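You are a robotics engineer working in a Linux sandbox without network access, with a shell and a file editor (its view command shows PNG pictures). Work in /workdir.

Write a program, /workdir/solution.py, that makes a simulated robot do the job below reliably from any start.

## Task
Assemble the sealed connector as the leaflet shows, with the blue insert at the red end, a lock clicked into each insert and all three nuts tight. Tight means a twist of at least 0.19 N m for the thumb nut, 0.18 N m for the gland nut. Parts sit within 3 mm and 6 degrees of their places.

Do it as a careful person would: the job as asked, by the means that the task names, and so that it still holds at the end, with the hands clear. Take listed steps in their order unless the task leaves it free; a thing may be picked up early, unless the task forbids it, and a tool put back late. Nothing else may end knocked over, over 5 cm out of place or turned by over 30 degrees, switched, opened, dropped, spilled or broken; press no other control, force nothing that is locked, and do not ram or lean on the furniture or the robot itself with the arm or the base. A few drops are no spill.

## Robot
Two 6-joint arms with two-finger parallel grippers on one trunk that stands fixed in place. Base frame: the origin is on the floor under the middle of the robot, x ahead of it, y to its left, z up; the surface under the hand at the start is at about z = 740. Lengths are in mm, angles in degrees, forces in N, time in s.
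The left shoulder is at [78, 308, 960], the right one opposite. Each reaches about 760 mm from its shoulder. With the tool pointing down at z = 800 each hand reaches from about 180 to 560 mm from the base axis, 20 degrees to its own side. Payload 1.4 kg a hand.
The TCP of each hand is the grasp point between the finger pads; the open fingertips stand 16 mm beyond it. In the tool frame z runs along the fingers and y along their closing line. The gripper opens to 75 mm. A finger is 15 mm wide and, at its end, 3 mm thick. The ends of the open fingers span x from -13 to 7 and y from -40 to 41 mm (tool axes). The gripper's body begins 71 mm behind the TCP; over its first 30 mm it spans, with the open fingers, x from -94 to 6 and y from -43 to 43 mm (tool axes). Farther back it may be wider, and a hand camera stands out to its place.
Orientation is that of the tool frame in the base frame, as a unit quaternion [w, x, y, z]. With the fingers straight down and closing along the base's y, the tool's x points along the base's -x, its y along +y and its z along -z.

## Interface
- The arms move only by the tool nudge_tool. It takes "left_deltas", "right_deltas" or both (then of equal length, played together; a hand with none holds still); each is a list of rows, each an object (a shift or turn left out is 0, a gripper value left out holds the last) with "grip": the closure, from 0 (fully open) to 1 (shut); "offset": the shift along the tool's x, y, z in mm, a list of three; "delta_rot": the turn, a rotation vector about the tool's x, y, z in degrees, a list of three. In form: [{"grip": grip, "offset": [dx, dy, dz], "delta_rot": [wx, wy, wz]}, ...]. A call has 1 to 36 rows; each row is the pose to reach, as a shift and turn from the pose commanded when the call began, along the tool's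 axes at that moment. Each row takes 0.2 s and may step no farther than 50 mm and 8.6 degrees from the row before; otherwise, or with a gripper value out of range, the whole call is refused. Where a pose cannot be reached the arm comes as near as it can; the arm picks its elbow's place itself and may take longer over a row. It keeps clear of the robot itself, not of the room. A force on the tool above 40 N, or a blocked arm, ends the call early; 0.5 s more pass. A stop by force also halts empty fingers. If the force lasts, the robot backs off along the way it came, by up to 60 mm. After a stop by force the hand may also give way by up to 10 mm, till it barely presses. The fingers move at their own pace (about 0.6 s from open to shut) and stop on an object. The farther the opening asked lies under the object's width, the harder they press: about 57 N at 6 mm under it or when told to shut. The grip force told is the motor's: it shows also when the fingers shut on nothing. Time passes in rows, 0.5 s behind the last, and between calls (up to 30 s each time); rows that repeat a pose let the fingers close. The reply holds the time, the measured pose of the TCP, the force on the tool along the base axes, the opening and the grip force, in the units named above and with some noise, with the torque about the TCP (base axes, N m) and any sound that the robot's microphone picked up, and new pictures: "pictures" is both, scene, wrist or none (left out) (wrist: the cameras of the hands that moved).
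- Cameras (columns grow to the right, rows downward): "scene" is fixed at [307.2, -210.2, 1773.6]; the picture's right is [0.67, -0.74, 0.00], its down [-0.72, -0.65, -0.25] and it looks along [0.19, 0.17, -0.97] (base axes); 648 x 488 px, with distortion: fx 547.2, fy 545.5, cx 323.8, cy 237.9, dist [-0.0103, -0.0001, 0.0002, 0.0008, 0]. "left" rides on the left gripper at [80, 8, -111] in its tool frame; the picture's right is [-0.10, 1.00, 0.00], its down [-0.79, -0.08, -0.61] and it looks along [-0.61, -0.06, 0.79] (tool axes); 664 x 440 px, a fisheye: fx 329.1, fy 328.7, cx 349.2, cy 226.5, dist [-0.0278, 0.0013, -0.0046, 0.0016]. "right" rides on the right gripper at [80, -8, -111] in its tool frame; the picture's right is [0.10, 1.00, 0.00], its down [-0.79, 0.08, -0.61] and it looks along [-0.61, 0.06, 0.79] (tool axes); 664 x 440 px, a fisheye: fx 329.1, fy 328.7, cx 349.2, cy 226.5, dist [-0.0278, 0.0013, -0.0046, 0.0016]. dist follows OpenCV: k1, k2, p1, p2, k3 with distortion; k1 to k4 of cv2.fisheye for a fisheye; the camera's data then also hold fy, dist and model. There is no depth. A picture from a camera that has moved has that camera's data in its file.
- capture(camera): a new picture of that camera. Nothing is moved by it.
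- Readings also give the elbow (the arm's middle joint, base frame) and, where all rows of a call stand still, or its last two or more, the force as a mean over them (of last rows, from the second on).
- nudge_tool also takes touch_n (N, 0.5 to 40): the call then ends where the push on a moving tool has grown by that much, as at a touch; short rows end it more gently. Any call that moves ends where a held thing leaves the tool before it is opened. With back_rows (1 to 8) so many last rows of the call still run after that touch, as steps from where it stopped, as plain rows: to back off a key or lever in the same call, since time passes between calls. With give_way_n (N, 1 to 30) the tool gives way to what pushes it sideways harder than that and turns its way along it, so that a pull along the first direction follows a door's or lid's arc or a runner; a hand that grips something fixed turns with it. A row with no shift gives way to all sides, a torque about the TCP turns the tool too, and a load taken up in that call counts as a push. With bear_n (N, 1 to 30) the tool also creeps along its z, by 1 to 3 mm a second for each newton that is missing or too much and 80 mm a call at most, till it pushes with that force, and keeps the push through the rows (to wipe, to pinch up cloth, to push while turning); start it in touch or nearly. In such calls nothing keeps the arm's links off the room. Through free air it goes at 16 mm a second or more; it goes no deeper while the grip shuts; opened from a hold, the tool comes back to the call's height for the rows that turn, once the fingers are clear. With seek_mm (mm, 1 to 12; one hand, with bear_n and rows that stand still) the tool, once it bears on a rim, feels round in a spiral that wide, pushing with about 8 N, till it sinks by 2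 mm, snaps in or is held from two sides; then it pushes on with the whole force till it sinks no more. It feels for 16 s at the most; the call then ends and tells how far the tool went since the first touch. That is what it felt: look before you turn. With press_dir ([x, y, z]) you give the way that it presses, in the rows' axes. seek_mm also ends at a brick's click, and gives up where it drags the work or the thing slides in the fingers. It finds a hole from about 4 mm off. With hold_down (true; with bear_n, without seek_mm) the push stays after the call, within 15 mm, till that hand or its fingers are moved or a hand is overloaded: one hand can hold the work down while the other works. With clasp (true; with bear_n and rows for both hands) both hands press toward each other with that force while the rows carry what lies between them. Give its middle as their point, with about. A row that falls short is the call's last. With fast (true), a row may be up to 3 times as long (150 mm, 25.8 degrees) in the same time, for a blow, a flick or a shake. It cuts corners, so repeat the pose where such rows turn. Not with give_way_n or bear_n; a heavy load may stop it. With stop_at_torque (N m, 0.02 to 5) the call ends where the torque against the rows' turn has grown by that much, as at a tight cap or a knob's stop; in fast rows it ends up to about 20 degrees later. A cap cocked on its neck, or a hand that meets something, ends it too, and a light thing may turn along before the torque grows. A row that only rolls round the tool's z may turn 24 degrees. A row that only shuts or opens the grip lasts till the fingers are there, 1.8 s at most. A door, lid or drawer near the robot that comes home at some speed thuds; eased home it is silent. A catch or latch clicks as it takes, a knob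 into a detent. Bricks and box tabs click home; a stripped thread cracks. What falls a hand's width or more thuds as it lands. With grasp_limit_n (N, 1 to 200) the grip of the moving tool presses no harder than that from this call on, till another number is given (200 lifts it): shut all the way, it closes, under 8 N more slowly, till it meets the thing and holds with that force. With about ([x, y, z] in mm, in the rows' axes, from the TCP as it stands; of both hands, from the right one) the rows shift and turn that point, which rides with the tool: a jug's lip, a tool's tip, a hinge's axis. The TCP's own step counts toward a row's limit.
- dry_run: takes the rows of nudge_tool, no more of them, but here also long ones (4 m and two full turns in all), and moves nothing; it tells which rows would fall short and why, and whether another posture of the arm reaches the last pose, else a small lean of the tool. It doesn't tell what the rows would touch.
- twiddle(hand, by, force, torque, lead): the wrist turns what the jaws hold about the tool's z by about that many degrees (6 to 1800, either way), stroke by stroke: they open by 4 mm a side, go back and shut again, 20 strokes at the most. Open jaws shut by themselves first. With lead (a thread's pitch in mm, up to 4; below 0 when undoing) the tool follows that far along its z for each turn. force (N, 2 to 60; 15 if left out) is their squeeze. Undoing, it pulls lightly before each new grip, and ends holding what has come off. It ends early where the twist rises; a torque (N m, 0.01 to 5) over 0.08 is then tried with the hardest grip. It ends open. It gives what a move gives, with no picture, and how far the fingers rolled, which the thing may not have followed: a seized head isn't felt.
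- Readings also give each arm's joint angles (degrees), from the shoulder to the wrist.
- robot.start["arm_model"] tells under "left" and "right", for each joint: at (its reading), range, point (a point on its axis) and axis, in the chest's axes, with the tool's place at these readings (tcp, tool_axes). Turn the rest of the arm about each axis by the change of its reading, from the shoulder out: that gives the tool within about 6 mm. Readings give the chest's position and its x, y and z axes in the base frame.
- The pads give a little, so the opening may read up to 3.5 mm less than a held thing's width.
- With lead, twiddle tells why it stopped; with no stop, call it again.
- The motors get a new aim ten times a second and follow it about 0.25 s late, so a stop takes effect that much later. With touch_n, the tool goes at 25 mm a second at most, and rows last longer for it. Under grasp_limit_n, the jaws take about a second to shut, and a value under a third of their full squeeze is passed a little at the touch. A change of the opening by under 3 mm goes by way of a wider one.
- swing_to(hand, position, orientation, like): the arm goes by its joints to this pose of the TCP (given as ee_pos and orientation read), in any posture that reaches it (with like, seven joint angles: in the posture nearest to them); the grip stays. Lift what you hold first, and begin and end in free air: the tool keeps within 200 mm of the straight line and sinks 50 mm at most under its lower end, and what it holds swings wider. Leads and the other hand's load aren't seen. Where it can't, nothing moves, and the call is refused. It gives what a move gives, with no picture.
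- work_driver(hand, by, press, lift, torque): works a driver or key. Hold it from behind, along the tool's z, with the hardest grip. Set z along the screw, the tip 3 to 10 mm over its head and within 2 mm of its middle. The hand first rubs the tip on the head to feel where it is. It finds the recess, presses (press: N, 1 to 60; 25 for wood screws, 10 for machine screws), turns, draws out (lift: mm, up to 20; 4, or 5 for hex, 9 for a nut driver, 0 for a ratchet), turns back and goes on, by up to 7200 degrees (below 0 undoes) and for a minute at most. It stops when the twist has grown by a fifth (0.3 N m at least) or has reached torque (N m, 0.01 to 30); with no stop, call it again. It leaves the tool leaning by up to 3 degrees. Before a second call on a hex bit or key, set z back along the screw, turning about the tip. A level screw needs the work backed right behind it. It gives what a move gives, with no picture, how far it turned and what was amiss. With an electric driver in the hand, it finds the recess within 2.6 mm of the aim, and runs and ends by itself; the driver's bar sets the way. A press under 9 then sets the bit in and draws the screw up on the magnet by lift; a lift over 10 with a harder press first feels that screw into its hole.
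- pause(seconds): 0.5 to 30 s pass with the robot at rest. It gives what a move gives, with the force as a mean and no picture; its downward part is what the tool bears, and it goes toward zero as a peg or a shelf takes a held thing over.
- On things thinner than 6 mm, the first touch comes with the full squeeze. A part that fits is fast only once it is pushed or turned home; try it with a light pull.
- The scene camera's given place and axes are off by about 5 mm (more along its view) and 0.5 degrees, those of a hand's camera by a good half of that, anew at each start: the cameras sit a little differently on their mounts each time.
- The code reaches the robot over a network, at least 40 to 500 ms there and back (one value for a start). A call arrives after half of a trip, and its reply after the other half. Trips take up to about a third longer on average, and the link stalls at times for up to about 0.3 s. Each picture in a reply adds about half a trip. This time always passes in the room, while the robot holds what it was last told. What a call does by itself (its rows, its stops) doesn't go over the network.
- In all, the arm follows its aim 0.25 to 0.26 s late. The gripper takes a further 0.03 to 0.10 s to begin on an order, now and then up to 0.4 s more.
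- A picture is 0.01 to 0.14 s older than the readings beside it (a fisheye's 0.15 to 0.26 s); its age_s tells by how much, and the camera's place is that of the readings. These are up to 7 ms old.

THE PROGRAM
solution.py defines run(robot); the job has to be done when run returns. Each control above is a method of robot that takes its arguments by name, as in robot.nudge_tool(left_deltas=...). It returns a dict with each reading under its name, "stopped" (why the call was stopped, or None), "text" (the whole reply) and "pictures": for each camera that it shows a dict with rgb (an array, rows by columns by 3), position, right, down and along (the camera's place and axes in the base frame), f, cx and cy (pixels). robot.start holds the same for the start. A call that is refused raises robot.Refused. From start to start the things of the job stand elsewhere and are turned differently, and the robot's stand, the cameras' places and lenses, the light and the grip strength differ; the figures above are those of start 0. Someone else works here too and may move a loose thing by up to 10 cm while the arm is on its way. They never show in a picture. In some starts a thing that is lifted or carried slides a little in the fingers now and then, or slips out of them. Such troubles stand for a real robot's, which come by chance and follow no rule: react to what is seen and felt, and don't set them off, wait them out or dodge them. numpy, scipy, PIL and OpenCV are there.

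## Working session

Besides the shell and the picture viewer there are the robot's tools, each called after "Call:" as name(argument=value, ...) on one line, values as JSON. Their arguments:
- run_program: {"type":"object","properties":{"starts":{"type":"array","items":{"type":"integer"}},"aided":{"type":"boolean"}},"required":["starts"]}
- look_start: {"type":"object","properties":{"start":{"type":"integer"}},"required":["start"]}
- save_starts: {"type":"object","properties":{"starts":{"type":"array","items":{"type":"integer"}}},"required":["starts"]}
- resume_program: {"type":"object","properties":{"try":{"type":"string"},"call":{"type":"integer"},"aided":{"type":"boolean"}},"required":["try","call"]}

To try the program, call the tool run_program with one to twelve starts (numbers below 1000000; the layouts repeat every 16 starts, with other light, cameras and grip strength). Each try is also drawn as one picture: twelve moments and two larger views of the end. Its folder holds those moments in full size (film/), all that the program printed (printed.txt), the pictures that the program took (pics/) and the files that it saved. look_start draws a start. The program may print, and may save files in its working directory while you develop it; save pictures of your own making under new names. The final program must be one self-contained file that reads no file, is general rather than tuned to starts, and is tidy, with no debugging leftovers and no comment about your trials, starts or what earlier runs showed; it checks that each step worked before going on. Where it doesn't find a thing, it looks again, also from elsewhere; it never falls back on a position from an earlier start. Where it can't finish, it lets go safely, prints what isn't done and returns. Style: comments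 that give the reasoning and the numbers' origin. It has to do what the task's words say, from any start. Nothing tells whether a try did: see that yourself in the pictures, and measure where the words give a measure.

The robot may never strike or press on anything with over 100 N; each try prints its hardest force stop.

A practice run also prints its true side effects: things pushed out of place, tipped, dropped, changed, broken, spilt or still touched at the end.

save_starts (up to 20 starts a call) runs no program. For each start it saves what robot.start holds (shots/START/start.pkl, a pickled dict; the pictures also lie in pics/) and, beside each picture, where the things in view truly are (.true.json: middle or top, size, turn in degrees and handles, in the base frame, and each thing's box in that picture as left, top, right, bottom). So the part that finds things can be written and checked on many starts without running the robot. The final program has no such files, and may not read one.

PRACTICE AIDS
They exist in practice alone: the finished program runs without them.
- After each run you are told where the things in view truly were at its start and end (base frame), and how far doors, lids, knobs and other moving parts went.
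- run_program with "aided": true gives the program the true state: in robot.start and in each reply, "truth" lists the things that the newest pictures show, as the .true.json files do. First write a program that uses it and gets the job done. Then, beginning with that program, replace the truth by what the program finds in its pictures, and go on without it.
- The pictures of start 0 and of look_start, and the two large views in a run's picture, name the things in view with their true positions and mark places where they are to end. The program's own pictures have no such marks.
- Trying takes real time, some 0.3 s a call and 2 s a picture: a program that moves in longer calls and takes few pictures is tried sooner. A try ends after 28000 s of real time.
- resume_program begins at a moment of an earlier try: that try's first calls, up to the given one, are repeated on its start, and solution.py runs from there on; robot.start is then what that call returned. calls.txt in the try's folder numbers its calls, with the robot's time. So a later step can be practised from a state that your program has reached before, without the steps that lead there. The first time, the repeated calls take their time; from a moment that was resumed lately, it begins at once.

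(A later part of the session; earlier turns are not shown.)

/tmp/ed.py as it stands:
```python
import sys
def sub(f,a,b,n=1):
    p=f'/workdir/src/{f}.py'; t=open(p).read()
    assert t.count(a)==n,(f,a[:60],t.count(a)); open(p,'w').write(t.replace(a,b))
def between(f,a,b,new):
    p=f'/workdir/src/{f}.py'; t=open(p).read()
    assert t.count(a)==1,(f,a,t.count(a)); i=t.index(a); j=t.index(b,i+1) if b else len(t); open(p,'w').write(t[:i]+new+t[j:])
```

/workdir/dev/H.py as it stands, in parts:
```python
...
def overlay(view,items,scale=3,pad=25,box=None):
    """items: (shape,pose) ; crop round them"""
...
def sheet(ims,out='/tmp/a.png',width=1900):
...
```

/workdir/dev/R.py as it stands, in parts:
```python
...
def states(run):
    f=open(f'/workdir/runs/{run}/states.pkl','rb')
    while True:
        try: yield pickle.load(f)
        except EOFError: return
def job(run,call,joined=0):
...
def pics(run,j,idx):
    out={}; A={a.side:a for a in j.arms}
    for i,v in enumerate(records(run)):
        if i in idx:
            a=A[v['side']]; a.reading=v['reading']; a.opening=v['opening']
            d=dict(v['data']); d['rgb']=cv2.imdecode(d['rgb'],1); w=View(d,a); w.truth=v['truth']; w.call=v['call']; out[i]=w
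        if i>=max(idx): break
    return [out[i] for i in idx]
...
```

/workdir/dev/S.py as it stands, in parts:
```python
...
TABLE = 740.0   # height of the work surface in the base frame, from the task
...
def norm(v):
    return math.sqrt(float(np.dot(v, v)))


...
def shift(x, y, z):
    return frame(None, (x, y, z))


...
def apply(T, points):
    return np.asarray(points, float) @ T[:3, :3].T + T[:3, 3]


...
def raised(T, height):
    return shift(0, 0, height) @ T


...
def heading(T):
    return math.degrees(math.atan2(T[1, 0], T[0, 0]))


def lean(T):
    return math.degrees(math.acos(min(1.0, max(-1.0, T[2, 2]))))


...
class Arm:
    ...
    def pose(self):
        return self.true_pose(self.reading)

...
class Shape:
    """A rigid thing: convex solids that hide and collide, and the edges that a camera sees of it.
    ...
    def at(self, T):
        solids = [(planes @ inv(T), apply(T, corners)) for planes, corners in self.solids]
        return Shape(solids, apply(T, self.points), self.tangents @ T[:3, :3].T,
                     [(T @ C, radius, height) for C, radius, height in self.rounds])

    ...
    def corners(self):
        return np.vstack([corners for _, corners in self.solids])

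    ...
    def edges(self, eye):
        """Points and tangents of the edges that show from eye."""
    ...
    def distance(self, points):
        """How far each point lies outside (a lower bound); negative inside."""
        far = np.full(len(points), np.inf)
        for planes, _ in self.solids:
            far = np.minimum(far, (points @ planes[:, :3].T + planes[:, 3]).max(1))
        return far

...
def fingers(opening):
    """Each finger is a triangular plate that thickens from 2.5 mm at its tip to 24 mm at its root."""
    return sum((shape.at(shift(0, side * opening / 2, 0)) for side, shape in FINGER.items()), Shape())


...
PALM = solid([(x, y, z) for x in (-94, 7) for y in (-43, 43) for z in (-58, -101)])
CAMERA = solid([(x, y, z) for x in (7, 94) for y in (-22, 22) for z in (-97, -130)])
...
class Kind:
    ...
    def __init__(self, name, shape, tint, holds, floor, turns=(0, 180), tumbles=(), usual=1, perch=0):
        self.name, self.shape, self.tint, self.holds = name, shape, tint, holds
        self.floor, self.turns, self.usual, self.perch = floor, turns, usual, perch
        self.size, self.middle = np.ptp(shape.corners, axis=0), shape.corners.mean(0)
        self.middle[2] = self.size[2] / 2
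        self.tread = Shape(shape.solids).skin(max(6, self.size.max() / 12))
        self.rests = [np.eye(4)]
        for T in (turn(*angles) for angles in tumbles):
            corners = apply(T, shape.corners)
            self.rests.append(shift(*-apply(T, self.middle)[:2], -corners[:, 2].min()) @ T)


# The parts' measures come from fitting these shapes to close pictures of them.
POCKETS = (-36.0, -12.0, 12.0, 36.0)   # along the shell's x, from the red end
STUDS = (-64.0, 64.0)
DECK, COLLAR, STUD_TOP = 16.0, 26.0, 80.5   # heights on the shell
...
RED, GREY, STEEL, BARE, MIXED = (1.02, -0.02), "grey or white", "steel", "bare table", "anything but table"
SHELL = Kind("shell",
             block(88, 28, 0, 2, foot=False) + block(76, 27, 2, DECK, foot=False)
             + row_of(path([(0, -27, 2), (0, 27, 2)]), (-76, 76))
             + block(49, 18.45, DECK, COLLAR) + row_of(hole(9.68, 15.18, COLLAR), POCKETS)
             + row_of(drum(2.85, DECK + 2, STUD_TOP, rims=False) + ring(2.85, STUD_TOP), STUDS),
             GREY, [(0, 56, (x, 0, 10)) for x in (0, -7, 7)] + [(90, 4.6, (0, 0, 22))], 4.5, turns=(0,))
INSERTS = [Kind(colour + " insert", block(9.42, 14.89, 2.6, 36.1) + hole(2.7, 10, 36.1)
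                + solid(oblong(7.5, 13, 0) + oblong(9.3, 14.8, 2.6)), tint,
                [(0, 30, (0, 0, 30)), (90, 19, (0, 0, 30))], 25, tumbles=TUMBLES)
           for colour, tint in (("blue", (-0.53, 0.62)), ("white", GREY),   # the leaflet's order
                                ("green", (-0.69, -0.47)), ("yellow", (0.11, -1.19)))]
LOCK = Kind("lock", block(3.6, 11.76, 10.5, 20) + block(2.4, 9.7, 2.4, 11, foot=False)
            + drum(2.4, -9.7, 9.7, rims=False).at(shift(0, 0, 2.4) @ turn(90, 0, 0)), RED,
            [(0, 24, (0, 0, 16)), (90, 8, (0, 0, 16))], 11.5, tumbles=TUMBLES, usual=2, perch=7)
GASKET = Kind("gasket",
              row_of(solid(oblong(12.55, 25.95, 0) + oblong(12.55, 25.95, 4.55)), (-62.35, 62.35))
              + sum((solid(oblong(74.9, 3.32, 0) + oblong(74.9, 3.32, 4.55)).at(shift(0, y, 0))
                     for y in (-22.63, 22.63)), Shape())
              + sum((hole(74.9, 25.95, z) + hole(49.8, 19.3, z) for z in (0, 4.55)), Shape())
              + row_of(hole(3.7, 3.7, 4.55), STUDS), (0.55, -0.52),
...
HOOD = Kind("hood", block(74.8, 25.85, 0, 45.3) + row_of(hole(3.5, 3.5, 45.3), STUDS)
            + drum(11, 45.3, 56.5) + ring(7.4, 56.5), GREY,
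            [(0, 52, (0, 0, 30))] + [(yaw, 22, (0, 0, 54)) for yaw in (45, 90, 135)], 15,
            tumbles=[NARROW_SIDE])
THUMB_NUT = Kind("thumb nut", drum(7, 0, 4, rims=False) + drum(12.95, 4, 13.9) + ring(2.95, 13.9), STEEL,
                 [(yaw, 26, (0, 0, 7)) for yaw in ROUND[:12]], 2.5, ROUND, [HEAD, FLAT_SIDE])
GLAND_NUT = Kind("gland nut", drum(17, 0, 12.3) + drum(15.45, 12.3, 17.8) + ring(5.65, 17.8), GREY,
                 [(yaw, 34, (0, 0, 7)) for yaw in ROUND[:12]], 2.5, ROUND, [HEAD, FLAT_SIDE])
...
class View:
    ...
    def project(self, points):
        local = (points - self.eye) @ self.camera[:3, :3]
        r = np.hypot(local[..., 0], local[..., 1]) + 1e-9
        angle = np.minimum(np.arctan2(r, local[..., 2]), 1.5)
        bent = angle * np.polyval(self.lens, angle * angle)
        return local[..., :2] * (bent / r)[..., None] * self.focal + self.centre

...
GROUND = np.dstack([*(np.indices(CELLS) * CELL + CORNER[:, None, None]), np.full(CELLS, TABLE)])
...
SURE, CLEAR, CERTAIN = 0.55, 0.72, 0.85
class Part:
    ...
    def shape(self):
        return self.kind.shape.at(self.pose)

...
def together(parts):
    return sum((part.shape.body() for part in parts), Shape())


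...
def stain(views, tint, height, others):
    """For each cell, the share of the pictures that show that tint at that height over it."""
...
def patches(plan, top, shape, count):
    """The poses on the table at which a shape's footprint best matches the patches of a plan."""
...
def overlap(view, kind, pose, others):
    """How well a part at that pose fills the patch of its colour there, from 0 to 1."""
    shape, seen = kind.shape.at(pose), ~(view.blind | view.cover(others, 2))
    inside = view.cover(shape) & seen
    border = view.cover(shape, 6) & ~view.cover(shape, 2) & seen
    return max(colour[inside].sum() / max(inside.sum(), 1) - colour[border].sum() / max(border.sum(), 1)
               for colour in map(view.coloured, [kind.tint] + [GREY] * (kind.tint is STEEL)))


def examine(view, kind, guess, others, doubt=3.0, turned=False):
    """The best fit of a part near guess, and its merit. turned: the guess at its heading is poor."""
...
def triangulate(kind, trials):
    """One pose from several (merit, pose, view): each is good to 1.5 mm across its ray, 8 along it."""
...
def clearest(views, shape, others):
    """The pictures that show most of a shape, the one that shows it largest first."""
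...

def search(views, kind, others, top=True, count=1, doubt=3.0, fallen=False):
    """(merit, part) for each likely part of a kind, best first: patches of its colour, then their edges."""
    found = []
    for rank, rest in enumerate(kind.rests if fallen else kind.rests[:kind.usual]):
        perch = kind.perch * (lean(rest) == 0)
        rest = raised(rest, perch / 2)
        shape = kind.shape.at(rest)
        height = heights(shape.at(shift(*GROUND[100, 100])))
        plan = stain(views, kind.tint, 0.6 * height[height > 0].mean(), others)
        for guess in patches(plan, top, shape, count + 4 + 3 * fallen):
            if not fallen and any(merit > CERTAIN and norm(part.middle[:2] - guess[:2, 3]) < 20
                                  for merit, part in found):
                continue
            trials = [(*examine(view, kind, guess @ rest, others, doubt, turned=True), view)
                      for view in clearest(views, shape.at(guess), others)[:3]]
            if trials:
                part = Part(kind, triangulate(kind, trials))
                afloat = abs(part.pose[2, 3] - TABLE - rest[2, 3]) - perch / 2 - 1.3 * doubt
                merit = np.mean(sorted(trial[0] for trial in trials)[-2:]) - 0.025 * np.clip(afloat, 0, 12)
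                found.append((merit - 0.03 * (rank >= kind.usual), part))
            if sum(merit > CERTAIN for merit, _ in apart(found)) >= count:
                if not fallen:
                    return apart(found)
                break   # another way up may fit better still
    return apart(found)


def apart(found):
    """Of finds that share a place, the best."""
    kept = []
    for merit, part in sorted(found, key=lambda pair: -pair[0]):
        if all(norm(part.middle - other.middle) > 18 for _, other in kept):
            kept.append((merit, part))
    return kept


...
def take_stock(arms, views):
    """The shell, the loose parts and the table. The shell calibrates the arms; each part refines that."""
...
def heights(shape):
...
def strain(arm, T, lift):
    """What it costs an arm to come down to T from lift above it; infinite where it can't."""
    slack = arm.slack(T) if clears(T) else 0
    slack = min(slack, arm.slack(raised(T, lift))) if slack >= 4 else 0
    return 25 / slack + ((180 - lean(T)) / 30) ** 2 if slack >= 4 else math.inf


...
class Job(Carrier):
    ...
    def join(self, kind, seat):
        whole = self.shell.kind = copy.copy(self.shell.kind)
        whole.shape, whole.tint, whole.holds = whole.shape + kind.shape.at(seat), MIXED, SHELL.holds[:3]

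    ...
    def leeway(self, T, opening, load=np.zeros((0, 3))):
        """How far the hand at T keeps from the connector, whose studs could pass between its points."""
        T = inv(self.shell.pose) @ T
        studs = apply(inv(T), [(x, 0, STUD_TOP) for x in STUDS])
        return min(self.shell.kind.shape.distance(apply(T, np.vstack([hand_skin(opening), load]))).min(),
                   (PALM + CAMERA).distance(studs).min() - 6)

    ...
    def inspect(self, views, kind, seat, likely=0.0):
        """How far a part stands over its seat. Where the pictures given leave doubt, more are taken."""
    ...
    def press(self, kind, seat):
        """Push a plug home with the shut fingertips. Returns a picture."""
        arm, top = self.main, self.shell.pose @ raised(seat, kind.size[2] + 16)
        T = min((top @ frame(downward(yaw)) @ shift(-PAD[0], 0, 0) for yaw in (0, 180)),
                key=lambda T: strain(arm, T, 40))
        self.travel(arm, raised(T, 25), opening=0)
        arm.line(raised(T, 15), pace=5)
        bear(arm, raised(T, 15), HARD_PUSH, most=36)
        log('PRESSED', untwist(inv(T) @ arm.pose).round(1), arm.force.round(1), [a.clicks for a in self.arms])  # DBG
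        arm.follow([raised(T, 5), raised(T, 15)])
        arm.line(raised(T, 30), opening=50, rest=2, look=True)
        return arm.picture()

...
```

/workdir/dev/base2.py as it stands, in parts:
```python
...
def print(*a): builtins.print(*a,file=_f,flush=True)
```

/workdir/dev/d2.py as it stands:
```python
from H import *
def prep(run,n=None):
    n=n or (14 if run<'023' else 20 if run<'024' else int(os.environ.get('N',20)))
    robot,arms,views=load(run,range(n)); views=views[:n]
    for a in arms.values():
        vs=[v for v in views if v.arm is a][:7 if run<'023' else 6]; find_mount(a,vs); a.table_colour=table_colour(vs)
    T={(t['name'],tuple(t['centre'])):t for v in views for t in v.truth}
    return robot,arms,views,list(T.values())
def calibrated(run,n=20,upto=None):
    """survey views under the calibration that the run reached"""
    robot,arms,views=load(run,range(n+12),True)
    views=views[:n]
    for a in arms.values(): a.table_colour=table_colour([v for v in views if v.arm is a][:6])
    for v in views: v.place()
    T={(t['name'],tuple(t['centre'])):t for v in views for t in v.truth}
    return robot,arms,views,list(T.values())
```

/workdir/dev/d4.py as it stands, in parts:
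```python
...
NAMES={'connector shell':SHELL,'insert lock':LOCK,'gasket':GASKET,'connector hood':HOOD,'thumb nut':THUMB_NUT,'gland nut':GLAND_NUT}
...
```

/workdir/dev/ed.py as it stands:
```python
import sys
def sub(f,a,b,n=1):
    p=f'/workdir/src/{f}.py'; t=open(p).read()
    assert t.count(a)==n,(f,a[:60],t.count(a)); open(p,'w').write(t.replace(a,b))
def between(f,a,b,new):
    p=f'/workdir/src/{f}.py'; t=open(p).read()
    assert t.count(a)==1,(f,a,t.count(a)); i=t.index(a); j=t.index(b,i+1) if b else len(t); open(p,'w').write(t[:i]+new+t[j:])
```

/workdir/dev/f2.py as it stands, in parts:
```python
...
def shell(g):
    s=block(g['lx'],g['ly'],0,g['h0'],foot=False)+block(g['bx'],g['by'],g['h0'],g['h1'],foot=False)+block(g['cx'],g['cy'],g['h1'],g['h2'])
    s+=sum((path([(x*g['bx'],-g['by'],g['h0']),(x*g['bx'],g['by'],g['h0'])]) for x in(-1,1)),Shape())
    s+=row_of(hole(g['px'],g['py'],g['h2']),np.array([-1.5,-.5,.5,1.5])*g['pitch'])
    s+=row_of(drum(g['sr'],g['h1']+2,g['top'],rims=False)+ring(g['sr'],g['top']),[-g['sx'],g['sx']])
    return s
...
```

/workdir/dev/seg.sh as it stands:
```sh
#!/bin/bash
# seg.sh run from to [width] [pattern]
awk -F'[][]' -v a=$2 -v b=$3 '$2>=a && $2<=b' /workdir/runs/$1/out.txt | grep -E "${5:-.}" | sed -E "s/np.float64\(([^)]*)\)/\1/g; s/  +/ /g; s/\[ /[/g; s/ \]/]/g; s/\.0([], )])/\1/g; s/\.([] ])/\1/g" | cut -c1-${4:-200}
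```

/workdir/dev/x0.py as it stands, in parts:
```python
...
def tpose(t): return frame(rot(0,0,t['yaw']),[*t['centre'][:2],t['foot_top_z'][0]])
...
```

```bash
cd /workdir/dev; ./seg.sh 032_start27 225 237 130 | grep -v view; echo; ./seg.sh 032_start25 398 416 130 | grep -v view | sed -E 's/stops so far.*N//';  ./seg.sh 032_start25 416 475 130 'PRESSED|SHELL|TASK|heard'; cat /tmp/p2.txt | cut -c1-260
```

```text
[225] r 4 at [413.9 -78.2 827] err [-2.2 -1.2 -7.3 -0.1 0.1 -0.1] F [0.7 -0.5 -1.2] w 37.8 
[225] SHELL 0.78 645 [2.6 3.3 -0.2 -0.1 -0 1.3] [423 -107] -73
[225] INSPECT lock 0.87 71 [-0 -0.1 2 -0 0.3 0] TRUE [419, -78, 783] yaw 108 tilt 0 foot 773.0
[226] r 6 at [415.6 -72.3 834.9] err [0.3 1.4 2.6 0.2 0.4 0.4] F [-2 -1 -0.7] w 0 
[227] r 3 at [414.7 -74.8 822.3] err [-0.6 -1.1 0 -0.2 0.1 -0.2] F [-0.2 -0.2 0] w 0 
[228] r 2 at [414.5 -74.7 818.8] err [-0.8 -1 -0.5 -0.2 0.1 -0] F [0.3 -0.7 0.2] w 0 
[229] r 2 at [414.3 -74.4 816.4] err [-1 -0.7 0.1 -0.2 0.1 -0] F [0.4 -0.3 0.8] w 0 
[230] r 2 at [415 -74.9 814.5] err [-0.3 -1.2 1.2 -0.2 0.1 -0.2] F [-0.2 -0.6 0.3] w 0 
[231] r 2 at [416.3 -76 811.7] err [1 -2.3 1.4 -0.4 -0.5 -0.2] F [2.2 0.8 0.4] w 0 
[232] r 2 at [416.3 -76.2 810.7] err [1 -2.5 3.4 -0.4 -0.5 -0.2] F [1.3 2.1 8.6] w 0 
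[233] r 2 at [416.1 -76.2 810.1] err [0.8 -2.5 5.8 -0.4 -0.5 -0.2] F [1 1.9 11.7] w 0 
[234] r 2 at [415.9 -75.8 809.5] err [0.6 -2.1 8.2 -0.4 -0.5 -0.2] F [-1.6 -0.7 14.7] w 0 
[235] r 2 at [415.7 -75.9 809] err [0.4 -2.2 10.7 -0.5 -0.5 -0.2] F [-0.2 -0.1 18.4] w 0 
[235] PRESSED [2.2 0.3 -1.7 0.3 0.7 0.2] [-0.2 -0.1 18.4] [0, 0]
[236] r 2 at [415.1 -76.4 821] err [-0.2 -2.7 -1.3 -0.6 -0.2 -0.2] F [0.3 0.2 -1.3] w 0 
[237] r 4 at [414.6 -73.2 838.2] err [-0.7 0.5 0.9 0.4 0.2 -0.2] F [-0.1 -0.4 -0.4] w 50.5 
[237] SHELL 0.73 796 [0.6 -0.6 0.4 0.2 0.5 -0.3] [427 -109] -71
[237] INSPECT lock 0.95 76 [-0.1 -0 2.2 -0.1 0.3 -0.1] TRUE [419, -78, 783] yaw 108 tilt 0 foot 773.0
[237] SETBACK fit the lock the lock stands 2 mm too high 

[398] r 3 at [415.5 -111.7 800.5] err [1.4 -1.6 -1.7 0.1 0.1 0.1] F [-1 -0.7 0.1] w 22.9 
[399] r 2 at [415.2 -111 799.4] err [1 -0.9 0.3 -0 0.3 0.3] F [-1.4 0.1 1.8] w 22.9 
[400] r 2 at [415.3 -112.2 798.5] err [1.2 -2.1 2.4 -0.1 0.3 0.2] F [0.1 -0.7 9.1] w 22.9 
[401] r 2 at [414.8 -112.1 797.9] err [0.7 -2 4.8 -0.1 0.3 0.2] F [-1 -1.2 14.1] w 22.9 heard: snap
[402] r 2 at [415.1 -112.9 797.2] err [1 -2.8 7.1 -0.2 0.2 -0] F [-0.6 -0.3 18.1] w 22.9 
[402] PUSHED -2 [-0.6 -0.3 18.1] [0, 4]
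[403] r 2 at [416.7 -113.4 799] err [1.6 -0.4 1.8 0.2 -0 -0.1] F [-2 -1.3 3.3] w 22.9 heard: pop
[404] r 1 at [416.8 -113.2 797.6] err [0.1 0.2 -1.4 0 0 0] F [-0.5 -0.2 0.9] w 37.9 
[405] r 4 at [416.9 -114.2 829.9] err [0.1 -1.1 -2.7 -0.1 0.2 -0.1] F [-0.3 0 -0.7] w 37.9 
[405] SHELL 0.69 686 [-3 -3.5 -0.3 0.4 -0.6 0.5] [403 -142] 72
[405] INSPECT lock 0.95 73 [0 -0 1.5 0 -0.3 0] TRUE [417, -115, 783] yaw 71 tilt 0 foot 773.0
[405] TASK click the locks home 0
[406] r 9 at [394.4 -179.5 833.2] err [-1 0 0.9 0.3 0.2 0.2] F [-0.3 0 0] w 0 
[407] r 3 at [395.7 -178.9 822.1] err [0.3 0.6 -0.2 0.1 0 0.2] F [-1.5 -0.7 0.4] w 0 
[408] r 2 at [395.8 -178.8 820] err [0.4 0.7 0.7 -0 -0 0.2] F [0 0.4 0.4] w 0 
[409] r 2 at [395.7 -178.8 816.5] err [0.3 0.7 0.2 -0 -0 0.2] F [-0.5 -0.8 0] w 0 
[410] r 2 at [395.4 -178.1 813.9] err [-0 1.4 0.7 -0 -0 0.4] F [-0.1 -0.1 0.5] w 0 
[411] r 2 at [395.5 -178.7 811.1] err [0.1 0.8 0.8 -0 -0 0.4] F [0.2 -0.2 0.6] w 0 
[412] r 2 at [395.5 -178.7 808.2] err [0.1 0.8 0.9 -0 -0 0.2] F [-0.1 0 0.4] w 0 
[413] r 2 at [395.6 -179.2 807.4] err [0.3 0.3 3.1 -0.1 0 0.2] F [-0.8 0.8 4.9] w 0 
[414] r 2 at [395.4 -180.1 806.9] err [0 -0.6 5.6 -0.4 -0.1 0.2] F [1 2.4 11.9] w 0 
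[415] r 2 at [395.5 -180.1 806] err [0.1 -0.6 7.7 -0.6 -0.2 0.2] F [-0.6 2 17] w 0 
[415] PRESSED [0.5 -0.3 1.3 0.4 0.5 -0.2] [-0.6 2 17] [0, 3]
[416] r 2 at [395 -180.8 821.6] err [-0.4 -1.3 -0.7 -0.5 -0.1 0.1] F [-2 -0.5 -0.3] w 0 
[417] SHELL 0.73 917 [-0.5 0.9 1.1 0 -0.3 0.2] [405 -146] 72
[427] PRESSED [1.5 -0.4 2.4 0.5 0.5 0.1] [0.3 2.5 18.1] [0, 3]
[429] SHELL 0.72 963 [0.4 0.2 0.2 -0 0.2 0.1] [404 -146] 72
[440] PRESSED [1.5 0 2.7 0.2 0.5 -0.1] [-0.1 0.8 17.5] [0, 3]
[442] SHELL 0.72 955 [-1.1 -0.4 -0.5 0.2 -0.1 -0.3] [404 -146] 72
[451] PRESSED [-0.3 2.1 -1.5 0.1 0.4 0.1] [-1.5 -0.4 15.4] [0, 3]
[453] SHELL 0.72 908 [0.8 0.5 0.3 -0.3 0 0.2] [404 -147] 72
[453] TASK fit the gasket 0
[463] SHELL 0.7 663 [0.8 -0.2 -1.1 0.2 -0.5 -0] [404 -146] 72
[464] SHELL 0.73 640 [-2 -0.8 1.3 -0.2 0.8 -0.2] [405 -145] 72
0 blue insert 1 [692.  17.] FAIL inf blue insert 7
0 blue insert 2 [692.  17.] blu:l90w36c26>(330,-228) blu:l48w30c12>(290,70) blu:r10w30c1 8
0 blue insert 3 [692.  17.] FAIL inf blue insert 8
0 lock 1 [455. 111.] loc:l90w20c6>(297,60) loc:l52w24c8>(300,60) loc:r10w24c1 5
0 lock 2 [455. 111.] loc:l90w8c6>(295,61) loc:l50w8c8>(360,-20) loc:r5w24c1 5
0 lock 3 [455. 111.] loc:l140w8c18>(313,57) loc:r42w8c9>(360,-320) loc:r5w24c1 4
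0 thumb nut 1 [ 387. -249.] thu:r130w26c8>(390,-327) thu:r50w26c6>(450,-200) thu:r10w26c1 6
0 thumb nut 2 [ 387. -249.] thu:r37w26c6>(370,-320) thu:r5w26c1 2
0 gland nut 1 [ 324. -277.] gla:r130w34c9>(342,-329) gla:r37w34c16 5
0 gland nut 2 [ 324. -277.] gla:r90w18c4>(342,-329) gla:r37w34c16 5
5 blue insert 1 [582.  51.] blu:l90w36c8>(343,-77) blu:r48w30c7>(380,-240) blu:r0w30c1 7
5 blue insert 2 [582.  51.] blu:l48w19c10>(320,-80) blu:r0w30c1 1
5 blue insert 3 [582.  51.] blu:r130w19c10>(380,-218) blu:l40w19c8>(310,-90) blu:r0w30c1 6
5 lock 1 [505. 187.] loc:l100w24c5>(310,-70) loc:r42w24c6>(380,-240) loc:r0w24c1 4
5 lock 2 [505. 187.] loc:l100w8c5>(307,-70) loc:r42w8c6>(380,-220) loc:r10w24c2 4
5 lock 3 [505. 187.] loc:l140w8c11>(307,-70) loc:r42w8c6>(380,-220) loc:r10w24c2 4
5 thumb nut 1 [ 310. -150.] thu:r130w26c8>(332,-217) thu:r50w26c6>(320,-160) thu:r10w26c2 5
5 thumb nut 2 [ 310. -150.] thu:r90w26c3>(340,-233) thu:r50w26c6>(340,-210) thu:r5w26c2 4
5 gland nut 1 [277. -16.] gla:r130w34c11>(340,-259) gla:r50w34c8>(300,-90) gla:r10w34c1 5
5 gland nut 2 [277. -16.] gla:l37w34c12>(320,-100) gla:r10w34c1 2
```

```bash
cd /workdir/dev; export OMP_NUM_THREADS=1; cat > x2.py <<'E'
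from ed import *
sub('k_job','(PALM + CAMERA).distance(studs).min() - 6)','(fingers(opening) + PALM + CAMERA).distance(studs).min() - 5)')
sub('k_job','''for yaw in (0, 180)),
                key=lambda T: strain(arm, T, 40))''','''for yaw in range(0, 360, 90)),
                key=lambda T: strain(arm, T, 40) + 99 * (self.leeway(raised(T, 8), 0) < 4))''')
E
python x2.py; cat d4.py; (python d4.py 032_start29 032_start18 > /tmp/d4a.txt 2>&1 &); sleep 3; python d4.py 032_start31 032_start16 > /tmp/d4b.txt 2>&1; sleep 10; cat /tmp/d4a.txt /tmp/d4b.txt | cut -c1-200
```

```text
from d2 import *
NAMES={'connector shell':SHELL,'insert lock':LOCK,'gasket':GASKET,'connector hood':HOOD,'thumb nut':THUMB_NUT,'gland nut':GLAND_NUT}
NAMES.update({k.name.replace(' ',' contact '):k for k in INSERTS})
def report(run,T,shell,parts,t0):
    out=[]; T=[t for t in T if t['name'] in NAMES]; used=set()
    for p in [shell]+parts:
        c=[t for t in T if NAMES[t['name']] is p.kind]; t=min(c,key=lambda t:norm(np.array(t['centre'])[:2]-p.middle[:2])); used.add(id(t))
        e=p.middle-t['centre']; dy=(heading(p.pose)-t['yaw']+180)%360-180 if p.kind is SHELL else (heading(p.pose)-t['yaw']+90)%180-90
        if p.kind.turns==ROUND or t['tilt']>45: dy=0
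        out.append((norm(e[:2]),abs(e[2]),abs(dy),abs(lean(p.pose)-t['tilt']),p.kind.name))
    A=np.array([o[:4] for o in out])
    print(run,len(parts),'med',np.median(A,0).round(1),'bad',[(o[4],*np.round(o[:4]).tolist()) for o in out if o[0]>6 or o[1]>4 or o[2]>6 or o[3]>6],'miss',[(t['name'],t['centre']) for t in T if id(t) not in used],round(time.time()-t0),flush=True)
if __name__=='__main__':
  L=[]; S.log=lambda *a:L.append(a)
  for run in sys.argv[1:]:
    robot,arms,views,T=prep(run); t0=time.time(); L.clear()
    print(' '.join(f'{m:.2f}' for m,p,v in glimpses(views))) if os.environ.get('G') else 0; shell,parts,top=take_stock(list(arms.values()),views); report(run,T,shell,parts,t0); print('    top',GROUND[top].min(0)[:2],GROUND[top].max(0)[1],end='')
    print('   ',' '.join(a[1][:3]+':'+','.join(str(x[0]) for x in a[2]) for a in L))
032_start29 12 med [11.2  0.3  0.3  0.1] bad [('shell', 11.0, 0.0, 1.0, 0.0), ('hood', 13.0, 1.0, 0.0, 0.0), ('blue insert', 12.0, 0.0, 0.0, 0.0), ('green insert', 11.0, 0.0, 0.0, 0.0), ('yellow inser
    top [ 252. -224.] 558.0    hoo:0.96 blu:0.95 whi:0.43,0.24 gre:0.95 yel:0.91 gla:0.74,0.4 gas:0.92 thu:0.87,0.5,0.4 loc:0.89,0.86,0.85,0.79,0.6 whi:0.9,0.4 thu:0.42,0.33
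032_start18 11 med [14.   0.2  0.2  0. ] bad [('shell', 14.0, 0.0, 0.0, 0.0), ('hood', 14.0, 0.0, 0.0, 0.0), ('blue insert', 13.0, 0.0, 0.0, 0.0), ('green insert', 13.0, 0.0, 0.0, 0.0), ('yellow inser
    top [ 254. -368.] 558.0    hoo:0.94 blu:0.91,0.56 whi:0.23,0.22 gre:0.89 yel:0.97 gla:0.34,0.26 gas:0.77,0.31 thu:0.75,0.55,0.48 loc:0.8,0.78,0.75,0.72,0.38 whi:0.33,0.24 gla:0.75,0.33 thu:0.52,0.
032_start31 9 med [12.1  0.1  0.1  0.1] bad [('shell', 12.0, 0.0, 0.0, 0.0), ('blue insert', 12.0, 0.0, 0.0, 0.0), ('green insert', 12.0, 0.0, 0.0, 0.0), ('yellow insert', 12.0, 0.0, 0.0, 0.0), ('gask
    top [ 252. -270.] 558.0    hoo:0.3,0.21 blu:0.92 whi:0.42,0.36 gre:0.96 yel:0.98 gla:0.6,0.41 gas:0.91 thu:0.85,0.39,0.39 loc:0.92,0.75,0.59,0.53,0.53 hoo:0.25,0.25 whi:0.44,0.35 gla:0.59,0.4 thu:
032_start16 13 med [6.  0.2 0.3 0.1] bad [('shell', 6.0, 0.0, 0.0, 0.0), ('gland nut', 6.0, 0.0, 0.0, 0.0), ('gasket', 6.0, 0.0, 0.0, 1.0), ('thumb nut', 6.0, 0.0, 0.0, 0.0), ('lock', 7.0, 0.0, 0.0, 0
    top [ 306. -378.] 558.0    hoo:0.93,0.38 blu:0.96 whi:0.37,0.35 gre:0.93 yel:0.98 gla:0.73,0.43 gas:0.96 thu:0.95,0.51,0.48 loc:0.93,0.91,0.83,0.83,0.66 whi:0.93,0.33 thu:0.84,0.54
```

```bash
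cd /workdir/dev; for r in 29 18 31 16; do ./seg.sh 032_start$r 0 100 150 'FOUND|HUNT' | sed -E 's/^\[[0-9]+\] //; s/\(([0-9.]+), [^)]*\)/\1/g; s/FOUND //' | tr '\n' ' '; echo; done; cat d2.py | head -30; grep -o "miss.*" /tmp/d4a.txt /tmp/d4b.txt
```

```text
hood [0.56, 0.23] blue insert [0.94] white insert [0.3, 0.26] green insert [0.95] yellow insert [0.9] gland nut [0.2, 0.14] gasket [0.92] thumb nut [0.44, 0.39, 0.2] lock [0.9, 0.9, 0.89, 0.85] hood [0.92] white insert [0.9, 0.41] gland nut [0.21, 0.2] thumb nut [0.44, 0.39, 0.29] HUNT thumb nut [0.88, 0.41, 0.32] HUNT gland nut [0.87, 0.36, 0.26] HUNT shell [0.81, 0.3, 0.15] HUNT shell [0.83, 0.29, 0.17] 
hood [0.94] blue insert [0.95] white insert [0.35, 0.23] green insert [0.89] yellow insert [0.97] gland nut [0.68, 0.29] gasket [0.91] thumb nut [0.75, 0.46, 0.4] lock [0.89, 0.83, 0.81, 0.76, 0.23] white insert [0.28, 0.26] gland nut [0.74, 0.3] thumb nut [0.71, 0.4] HUNT white insert [0.9] HUNT shell [0.18, 0.15, 0.05] HUNT shell [0.15, 0.15, 0.1] HUNT shell [0.22, 0.17, 0.1] HUNT shell [0.18, 0.15, 0.06] HUNT shell [0.21, 0.15, 0.15] HUNT shell [0.2, 0.16, 0.12] HUNT shell [0.18, 0.15, 0.06] HUNT shell [0.19, 0.15, 0.14] 
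hood [0.91, 0.23] blue insert [0.96] white insert [0.36, 0.34] green insert [0.96] yellow insert [0.98] gland nut [0.59, 0.4] gasket [0.95] thumb nut [0.91, 0.85, 0.38] lock [0.94, 0.76, 0.57, 0.55, 0.55] white insert [0.34, 0.28] gland nut [0.58, 0.42] lock [0.77, 0.55, 0.42] HUNT white insert [0.84, 0.49, 0.44] HUNT thumb nut [0.83, 0.33, 0.33] 
hood [0.96] blue insert [0.96] white insert [0.92, 0.35] green insert [0.93] yellow insert [0.97] gland nut [0.73, 0.36] gasket [0.96] thumb nut [0.92, 0.85, 0.23] lock [0.95, 0.91, 0.88, 0.8, 0.26] 
from H import *
def prep(run,n=None):
    n=n or (14 if run<'023' else 20 if run<'024' else int(os.environ.get('N',20)))
    robot,arms,views=load(run,range(n)); views=views[:n]
    for a in arms.values():
        vs=[v for v in views if v.arm is a][:7 if run<'023' else 6]; find_mount(a,vs); a.table_colour=table_colour(vs)
    T={(t['name'],tuple(t['centre'])):t for v in views for t in v.truth}
    return robot,arms,views,list(T.values())
def calibrated(run,n=20,upto=None):
    """survey views under the calibration that the run reached"""
    robot,arms,views=load(run,range(n+12),True)
    views=views[:n]
    for a in arms.values(): a.table_colour=table_colour([v for v in views if v.arm is a][:6])
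    for v in views: v.place()
    T={(t['name'],tuple(t['centre'])):t for v in views for t in v.truth}
    return robot,arms,views,list(T.values())
/tmp/d4a.txt:miss [('thumb nut', [454.0, -178.0, 747.0])] 67
/tmp/d4a.txt:miss [('white contact insert', [326.0, 2.0, 758.0]), ('thumb nut', [292.0, -343.0, 747.0])] 95
/tmp/d4b.txt:miss [('white contact insert', [342.0, 158.0, 758.0]), ('connector hood', [634.0, -29.0, 768.0]), ('insert lock', [367.0, 208.0, 750.0]), ('thumb nut', [373.0, -121.0, 747.0])] 79
/tmp/d4b.txt:miss [] 75
```

```bash
cd /workdir/dev; export OMP_NUM_THREADS=1; cat > d5.py <<'E'
from d2 import *
import inspect
src=inspect.getsource(S.search)
def variant(expr):
    exec(src.replace('0.6 * height[height > 0].mean()',expr),S.__dict__)
for run in sys.argv[1:]:
    robot,arms,views,T=prep(run)
    for expr in ('48','25','10'):
        variant(expr); t0=time.time()
        print(run,expr,' '.join(f'{max([m for m,p in S.search([v],SHELL,Shape(),doubt=6)],default=0):.2f}'[1:] for v in views),round(time.time()-t0),flush=True)
E
(python d5.py 032_start31 032_start29 > /tmp/d5a.txt 2>&1 &); sleep 2; python d5.py 032_start16 032_start18; sleep 5; cat /tmp/d5a.txt
```

```text
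[0] MOUNT 0.97 [-4.3  1.2 -0.3 -0.1  0.3  0.4]
[0] MOUNT 0.96 [-4.4  1.9  4.5 -0.1 -0.   0.1]
032_start16 48 .30 .21 .85 .89 .59 .84 .16 .29 .84 .52 .84 .87 .75 .58 .82 .78 .89 .11 .29 .92 43
032_start16 25 .44 .32 .85 .89 .85 .85 .14 .26 .85 .23 .84 .87 .74 .58 .40 .77 .89 .84 .86 .92 36
032_start16 10 .47 .20 .86 .90 .85 .84 .14 .87 .85 .19 .84 .87 .83 .85 .82 .77 .89 .84 .87 .93 32
[0] MOUNT 0.97 [-3.4 -0.5  1.8  0.3 -0.   0.3]
[0] MOUNT 0.95 [-0.   0.5  1.   0.4  0.1 -0.1]
032_start18 48 .15 .21 .64 .27 .45 .76 .15 .32 .86 .23 .88 .85 .88 .87 .86 .92 .80 .60 .24 .78 37
032_start18 25 .37 .29 .67 .87 .80 .72 .14 .38 .85 .24 .88 .85 .88 .87 .86 .92 .77 .61 .78 .79 30
032_start18 10 .36 .34 .33 .87 .82 .75 .11 .32 .86 .24 .89 .85 .88 .88 .86 .92 .80 .40 .27 .78 32
[0] MOUNT 0.98 [-3.  -3.8 -3.5  0.2  0.   0.3]
[0] MOUNT 0.95 [-0.8 -2.4 -4.   0.  -0.3 -0. ]
032_start31 48 .19 .14 .91 .87 .64 .91 .19 .25 .88 .81 .87 .81 .91 .84 .89 .84 .89 .91 .89 .93 36
032_start31 25 .22 .21 .91 .87 .88 .91 .20 .32 .88 .80 .87 .81 .91 .84 .88 .84 .88 .90 .89 .93 30
032_start31 10 .21 .24 .21 .87 .88 .91 .16 .21 .88 .80 .87 .82 .91 .84 .88 .85 .89 .91 .90 .93 28
[0] MOUNT 0.97 [-0.5 -0.4 -0.6  0.2 -0.  -0. ]
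[0] MOUNT 0.97 [ 0.8 -5.2 -5.1  0.2 -0.4  0.1]
032_start29 48 .21 .17 .90 .92 .91 .88 .14 .19 .80 .54 .51 .72 .48 .70 .66 .67 .87 .87 .91 .90 35
032_start29 25 .16 .23 .90 .91 .91 .88 .13 .17 .80 .82 .79 .73 .71 .70 .66 .66 .87 .87 .91 .90 34
032_start29 10 .15 .16 .90 .91 .91 .88 .13 .19 .80 .82 .79 .76 .71 .70 .66 .67 .87 .87 .91 .90 32
```

```bash
cd /workdir/dev; export OMP_NUM_THREADS=1; cat build.py; cat > d6.py <<'E'
from d4 import *
import inspect
run=sys.argv[1]
robot,arms,views,T=prep(run)
S.log=lambda *a:0
ks=S.search
def srch(views,kind,others,top=True,count=1,doubt=3.0,fallen=False):
    if kind is HOOD:
        pickle.dump(top,open('/tmp/top.pkl','wb'))
        for h in (20,28,34,45):
            plan=stain(views,GREY,h,others); P=patches(plan,top,HOOD.shape,5); print(h,[(*p[:2,3].round().tolist(),round(heading(p))) for p in P])
            for g in P[:2]:
                print('   ',[round(examine(v,HOOD,g,others,3,True)[0],2) for v in clearest(views,HOOD.shape.at(g),others)[:3]])
        print([t for t in T if 'hood' in t['name']][0]); sys.exit()
    return ks(views,kind,others,top,count,doubt,fallen)
S.search=srch
take_stock(list(arms.values()),views)
E
python d6.py 032_start31; grep -h 'FOUND hood' ../runs/032_start31/out.txt
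```

```text
import sys,glob,re
# build.py [final|dbg] [extra files...] : joins src/*.py into solution.py
mode=sys.argv[1]; extra=sys.argv[2:]
files=sorted(f for f in glob.glob('/workdir/src/*.py') if not f.endswith('z_dbg.py'))
txt=''.join(open(f).read() for f in files)
if mode=='final':
    txt=''.join(l for l in txt.splitlines(True) if not l.rstrip().endswith('# DBG'))
else:
    txt+='\n'+open('/workdir/src/z_dbg.py').read()
for f in extra: txt+='\n'+open(f).read()
open('/workdir/dev/S.py' if mode=='lib' else '/workdir/solution.py','w').write(txt)
[0] MOUNT 0.98 [-3.  -3.8 -3.5  0.2  0.   0.3]
[0] MOUNT 0.95 [-0.8 -2.4 -4.   0.  -0.3 -0. ]
20 [(774.0, -170.0, 175), (728.0, 158.0, 90), (728.0, -122.0, 90), (626.0, -32.0, 70), (774.0, 210.0, 10)]
    [np.float64(0.29), np.float64(0.19), np.float64(0.4)]
    [np.float64(0.43), np.float64(0.19), np.float64(0.14)]
28 [(762.0, -170.0, 170), (718.0, 154.0, 90), (720.0, -118.0, 85), (718.0, 84.0, 90), (756.0, 208.0, 25)]
    [np.float64(0.2), np.float64(0.3), np.float64(0.16)]
    [np.float64(0.24), np.float64(0.17), np.float64(0.13)]
34 [(754.0, -168.0, 170), (710.0, 154.0, 85), (710.0, -118.0, 85), (708.0, 82.0, 90), (650.0, -34.0, 70)]
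    [np.float64(0.15), np.float64(0.29), np.float64(0.18)]
    [np.float64(0.22), np.float64(0.14), np.float64(0.14)]
45 [(644.0, -26.0, 65), (738.0, -164.0, 165), (698.0, -108.0, 80), (692.0, 82.0, 90), (696.0, 154.0, 85)]
    [0.88, 0.92, 0.9]
    [np.float64(0.15), np.float64(0.39), np.float64(0.12)]
{'name': 'connector hood', 'centre': [634.0, -29.0, 768.0], 'size': [150.0, 52.0, 57.0], 'yaw': 62.0, 'tilt': 0, 'foot_top_z': [740.0, 797.0]}
[26] FOUND hood [(np.float64(0.91), 644.0, -25.0, 740.0, 0), (np.float64(0.23), 747.0, -155.0, 742.0, 1)]
```

```bash
cd /workdir/dev; export OMP_NUM_THREADS=1; cat > d7.py <<'E'
from R import *
from d4 import NAMES
kinds=[HOOD]+INSERTS+[GLAND_NUT,GASKET,THUMB_NUT,LOCK]
for run in sys.argv[1:]:
    s=next(states(run)); j=job(run,s['call']); V=pics(run,j,list(range(20)))
    T={(t['name'],tuple(t['centre'])):t for v in V for t in v.truth}.values()
    sh=[t for t in T if t['name']=='connector shell'][0]; off=j.shell.pose[:2,3]-sh['centre'][:2]
    known=[j.shell]; out=[]
    for k in kinds:
        true=[t for t in T if NAMES.get(t['name']) is k and (t['tilt']<45)]
        if k in (HOOD,INSERTS[1],GLAND_NUT,THUMB_NUT,GASKET,LOCK):
            shape=k.shape.at(shift(0,0,k.perch/2)); h=heights(shape.at(shift(*GROUND[100,100]))); h=h[h>0].mean(); r=[]
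            for tint in ([k.tint] if k is not THUMB_NUT else [STEEL,GREY]):
              for f in (.6,.8,1):
                P=patches(stain(V,tint,f*h,together(known)),j.top,shape,20)
                r.append(max(min([i for i,p in enumerate(P) if norm(p[:2,3]-off-t['centre'][:2])<(25 if k.size.max()>60 else 12)],default=99) for t in true)-len(true)+1)
            out.append(k.name[:3]+':'+','.join(map(str,r)))
        known+=[p for p in j.parts if p.kind is k]
    print(run,' '.join(out),flush=True)
E
(python d7.py 032_start{16,17,18,20,22,25} > /tmp/d7a.txt 2>&1 &); sleep 2; python d7.py 032_start{26,27,28,30,31} 031_start{1,3}; sleep 1; cat /tmp/d7a.txt
```

```text
032_start26 hoo:0,0,0 whi:5,0,0 gla:0,0,0 gas:0,0,0 thu:1,1,0,0,0,0 loc:0,0,0
032_start27 hoo:0,0,0 whi:5,0,0 gla:0,0,0 gas:0,0,0 thu:4,0,0,0,0,0 loc:0,0,0
032_start28 hoo:0,0,0 whi:2,0,0 gla:0,0,0 gas:0,0,0 thu:10,7,5,0,0,0 loc:0,0,0
032_start30 hoo:0,0,0 whi:2,0,0 gla:0,0,0 gas:0,0,0 thu:4,1,0,0,0,0 loc:0,0,0
032_start31 hoo:5,1,0 whi:5,1,0 gla:0,0,0 gas:0,0,0 thu:1,1,0,0,0,0 loc:0,0,0
032_start16 hoo:0,0,0 whi:3,0,0 gla:0,0,0 gas:0,0,0 thu:1,3,3,0,0,0 loc:0,0,1
032_start17 hoo:0,0,0 whi:2,0,0 gla:0,0,0 gas:0,0,0 thu:2,0,0,0,0,0 loc:0,0,0
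032_start18 hoo:0,0,0 whi:3,0,0 gla:2,1,0 gas:0,0,0 thu:7,7,3,0,0,0 loc:0,0,0
032_start20 hoo:0,0,0 whi:1,0,0 gla:0,0,0 gas:0,0,0 thu:13,4,2,0,0,0 loc:0,0,2
032_start22 hoo:4,0,0 whi:1,0,0 gla:0,0,0 gas:0,0,0 thu:5,2,1,0,0,0 loc:0,0,0Traceback (most recent call last):
  File "/workdir/dev/d7.py", line 5, in <module>
    s=next(states(run)); j=job(run,s['call']); V=pics(run,j,list(range(20)))
  File "/workdir/dev/R.py", line 5, in states
    f=open(f'/workdir/runs/{run}/states.pkl','rb')
FileNotFoundError: [Errno 2] No such file or directory: '/workdir/runs/031_start1/states.pkl'
```

```bash
cd /workdir/dev; export OMP_NUM_THREADS=1; cat > x3.py <<'E'
from ed import *
sub('d_parts','''            self.rests.append(shift(*-apply(T, self.middle)[:2], -corners[:, 2].min()) @ T)
''','''            self.rests.append(shift(*-apply(T, self.middle)[:2], -corners[:, 2].min()) @ T)

    @property
    def tints(self):
        return [GREY, STEEL] if self.tint is STEEL else [self.tint]
''')
sub('g_find','map(view.coloured, [kind.tint] + [GREY] * (kind.tint is STEEL)))','map(view.coloured, kind.tints))')
between('g_find','def search(','def apart(','''def guesses(views, kind, rest, others, top, count):
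    """Where a part may rest: a patch of its colour is sharpest at about the height of its top faces."""
    shape = kind.shape.at(rest)
    height = heights(shape.at(shift(*GROUND[100, 100])))
    for tint in kind.tints:
        plan = stain(views, tint, 0.9 * height[height > 0].mean(), others)
        yield from (pose @ rest for pose in patches(plan, top, shape, count))


def search(views, kind, others, top=True, count=1, doubt=3.0, fallen=False):
    """(merit, part) for each likely part of a kind, best first: patches of its colour, then their edges.

    Where it may have fallen, every way up is tried, for a wrong one can fit well too.
    """
    found = []
    for rank, rest in enumerate(kind.rests if fallen else kind.rests[:kind.usual]):
        perch = kind.perch * (lean(rest) == 0)
        rest, earlier = raised(rest, perch / 2), len(found) * fallen
        for guess in guesses(views, kind, rest, others, top, count + 4 + 2 * fallen):
            certain = [part for merit, part in apart(found[earlier:]) if merit > CERTAIN]
            if len(certain) >= count:
                break
            if any(norm((part.middle - apply(guess, kind.middle))[:2]) < 20 for part in certain):
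                continue
            trials = [(*examine(view, kind, guess, others, doubt, turned=True), view)
                      for view in clearest(views, kind.shape.at(guess), others)[:3]]
            if trials:
                part = Part(kind, triangulate(kind, trials))
                afloat = abs(part.pose[2, 3] - TABLE - rest[2, 3]) - perch / 2 - 1.3 * doubt
                merit = np.mean(sorted(trial[0] for trial in trials)[-2:]) - 0.025 * np.clip(afloat, 0, 12)
                found.append((merit - 0.03 * (rank >= kind.usual), part))
    return apart(found)


''')
E
python x3.py; sed -i "s/if o\[0\]>6 or/if o[0]>np.median(A[:,0])+5 or/" d4.py; (python d4.py 032_start29 032_start18 032_start28 > /tmp/d4a.txt 2>&1 &); sleep 3; python d4.py 032_start31 032_start16 032_start20 > /tmp/d4b.txt 2>&1; sleep 10; cat /tmp/d4a.txt /tmp/d4b.txt | cut -c1-230
```

```text
032_start29 13 med [11.3  0.2  0.3  0. ] bad [] miss [] 66
    top [ 252. -224.] 558.0    hoo:0.94 blu:0.93 whi:0.84,0.42 gre:0.95 yel:0.92 gla:0.75,0.4 gas:0.92 thu:0.92,0.87,0.28 loc:0.91,0.87,0.85,0.78,0.61
032_start18 11 med [14.8  0.1  0.2  0.1] bad [] miss [('white contact insert', [326.0, 2.0, 758.0]), ('thumb nut', [292.0, -343.0, 747.0])] 79
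032_start31 10 med [12.   0.2  0.1  0. ] bad [('gasket', 18.0, 1.0, 1.0, 3.0), ('lock', 19.0, 17.0, 0.0, 0.0)] miss [('white contact insert', [342.0, 158.0, 758.0]), ('insert lock', [289.0, 158.0, 750.0]), ('gland nut', [295.0, -1
    top [ 262. -270.] 558.0    hoo:0.91 blu:0.96 whi:0.32,0.31 gre:0.96 yel:0.95 gla:0.5,0.42 gas:0.96 thu:0.91,0.83,0.44 loc:0.93,0.76,0.53,0.53,0.53 whi:0.34,0.24 gla:0.49,0.29 loc:0.67,0.53,0.53
032_start16 13 med [6.4 0.2 0.3 0.1] bad [] miss [] 61
    top [ 304. -378.] 558.0    hoo:0.94 blu:0.96 whi:0.94 gre:0.93 yel:0.98 gla:0.74,0.28 gas:0.96 thu:0.96,0.85 loc:0.93,0.92,0.85,0.83,0.62
032_start20 13 med [2.  0.2 0.1 0.1] bad [] miss [] 55
    top [ 254. -278.] 558.0    hoo:0.96 blu:0.95 whi:0.84,0.42 gre:0.88 yel:0.93 gla:0.83,0.38 gas:0.89 thu:0.96,0.91 loc:0.92,0.88,0.87,0.84,0.62
```

```bash
cd /workdir/dev; export OMP_NUM_THREADS=1; cat /tmp/d4a.txt | cut -c1-230 | tail -3; cat > d8.py <<'E'
from d4 import *
run=sys.argv[1]
robot,arms,views,T=prep(run); S.log=lambda *a:0
shell,parts,top=take_stock(list(arms.values()),views)
off=shell.pose[:3,3]-[*[t for t in T if t['name']=='connector shell'][0]['centre'][:2],740]
ims=[]
for t in T:
    k=NAMES.get(t['name'])
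    if k and (k.name in sys.argv[2].split(',')):
        P=shift(*off)@tpose(t); d=min([norm(p.middle-apply(P,k.middle)) for p in parts if p.kind is k],default=99)
        if d<5: continue
        print(t['name'],t['centre'],t['tilt'],round(d))
        for v in clearest(views,k.shape.at(P),together([shell]))[:4]:
            m,Q=examine(v,k,P,together([shell]),3,True); print('  ',views.index(v),v.arm.side,round(m,2),round(overlap(v,k,Q,together([shell])),2),(Q-P)[:3,3].round(1))
            c=v.project(apply(P,k.middle)).astype(int); ims.append(overlay(v,[(k.shape,P)],3,box=(max(c[0]-45,0),max(c[1]-45,0),c[0]+45,c[1]+45)))
sheet(ims,f'/tmp/a{run[-2:]}.png',width=1110)
E
(python d8.py 032_start18 'white insert,thumb nut' > /tmp/d8.txt 2>&1 &); python d8.py 032_start31 'white insert,lock,gland nut' | grep -v MOUNT; sleep 8; grep -v MOUNT /tmp/d8.txt; python -c "
import cv2,numpy as np
a,b=cv2.imread('/tmp/a31.png'),cv2.imread('/tmp/a18.png'); w=max(a.shape[1],b.shape[1]); cv2.imwrite('/tmp/a.png',np.vstack([np.pad(x,((0,0),(0,w-x.shape[1]),(0,0))) for x in (a,b)]))"
```

```text
    top [ 250. -368.] 558.0    hoo:0.94 blu:0.95 whi:0.26,0.23 gre:0.91 yel:0.97 gla:0.69,0.31 gas:0.91 thu:0.85,0.48,0.45 loc:0.82,0.81,0.79,0.77,0.46 whi:0.24,0.21 gla:0.69,0.33 thu:0.48,0.44
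032_start28 13 med [3.9 0.2 0.4 0. ] bad [('lock', 8.0, 7.0, 1.0, 0.0)] miss [] 70
    top [ 250. -324.] 558.0    hoo:0.93 blu:0.93 whi:0.85,0.23 gre:0.92 yel:0.94 gla:0.71,0.34 gas:0.96 thu:0.79,0.76,0.56 loc:0.85,0.8,0.79,0.78,0.18 gla:0.71,0.27
white contact insert [342.0, 158.0, 758.0] 0 99
   3 left 0.84 0.5 [1.1 0.6 0.6]
   14 right 0.89 0.63 [-0.2 -0.6  1.6]
   1 left 0.11 -0.19 [-4.   2.3 -2.2]
   0 left 0.71 0.6 [-16.4  -1.9   1.6]
insert lock [289.0, 158.0, 750.0] 0 76
   1 left 0.19 0.0 [0.6 4.7 5.6]
   0 left 0.13 0.0 [-1.3 -2.6  2.1]
   8 right 0.76 0.52 [-0.2  0.2 -0.1]
   13 right 0.75 0.51 [0.  0.4 0.5]
insert lock [367.0, 208.0, 750.0] 0 34
   3 left 0.8 0.77 [ 0.4 -0.3  1.5]
   0 left 0.25 0.0 [ 1.9  3.2 -0.5]
   1 left 0.23 0.0 [-1.   3.1  5.6]
   14 right 0.68 0.57 [-0.5 -0.6  0.2]
gland nut [295.0, -156.0, 749.0] 0 99
   17 left 0.79 0.8 [0.7 0.1 0.6]
   7 right 0.16 0.22 [ -8.5 -10.1   1. ]
   6 right 0.04 -0.13 [ 7.1 -1.  -0.1]
   12 right 0.75 0.71 [ 0.6 -0.3  0.1][ WARN:0@0.043] global loadsave.cpp:275 findDecoder imread_('/tmp/a18.png'): can't open/read file: check file path/integrity
Traceback (most recent call last):
  File "<string>", line 3, in <module>
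    a,b=cv2.imread('/tmp/a31.png'),cv2.imread('/tmp/a18.png'); w=max(a.shape[1],b.shape[1]); cv2.imwrite('/tmp/a.png',np.vstack([np.pad(x,((0,0),(0,w-x.shape[1]),(0,0))) for x in (a,b)]))
                                                                                ^^^^^^^
AttributeError: 'NoneType' object has no attribute 'shape'
```

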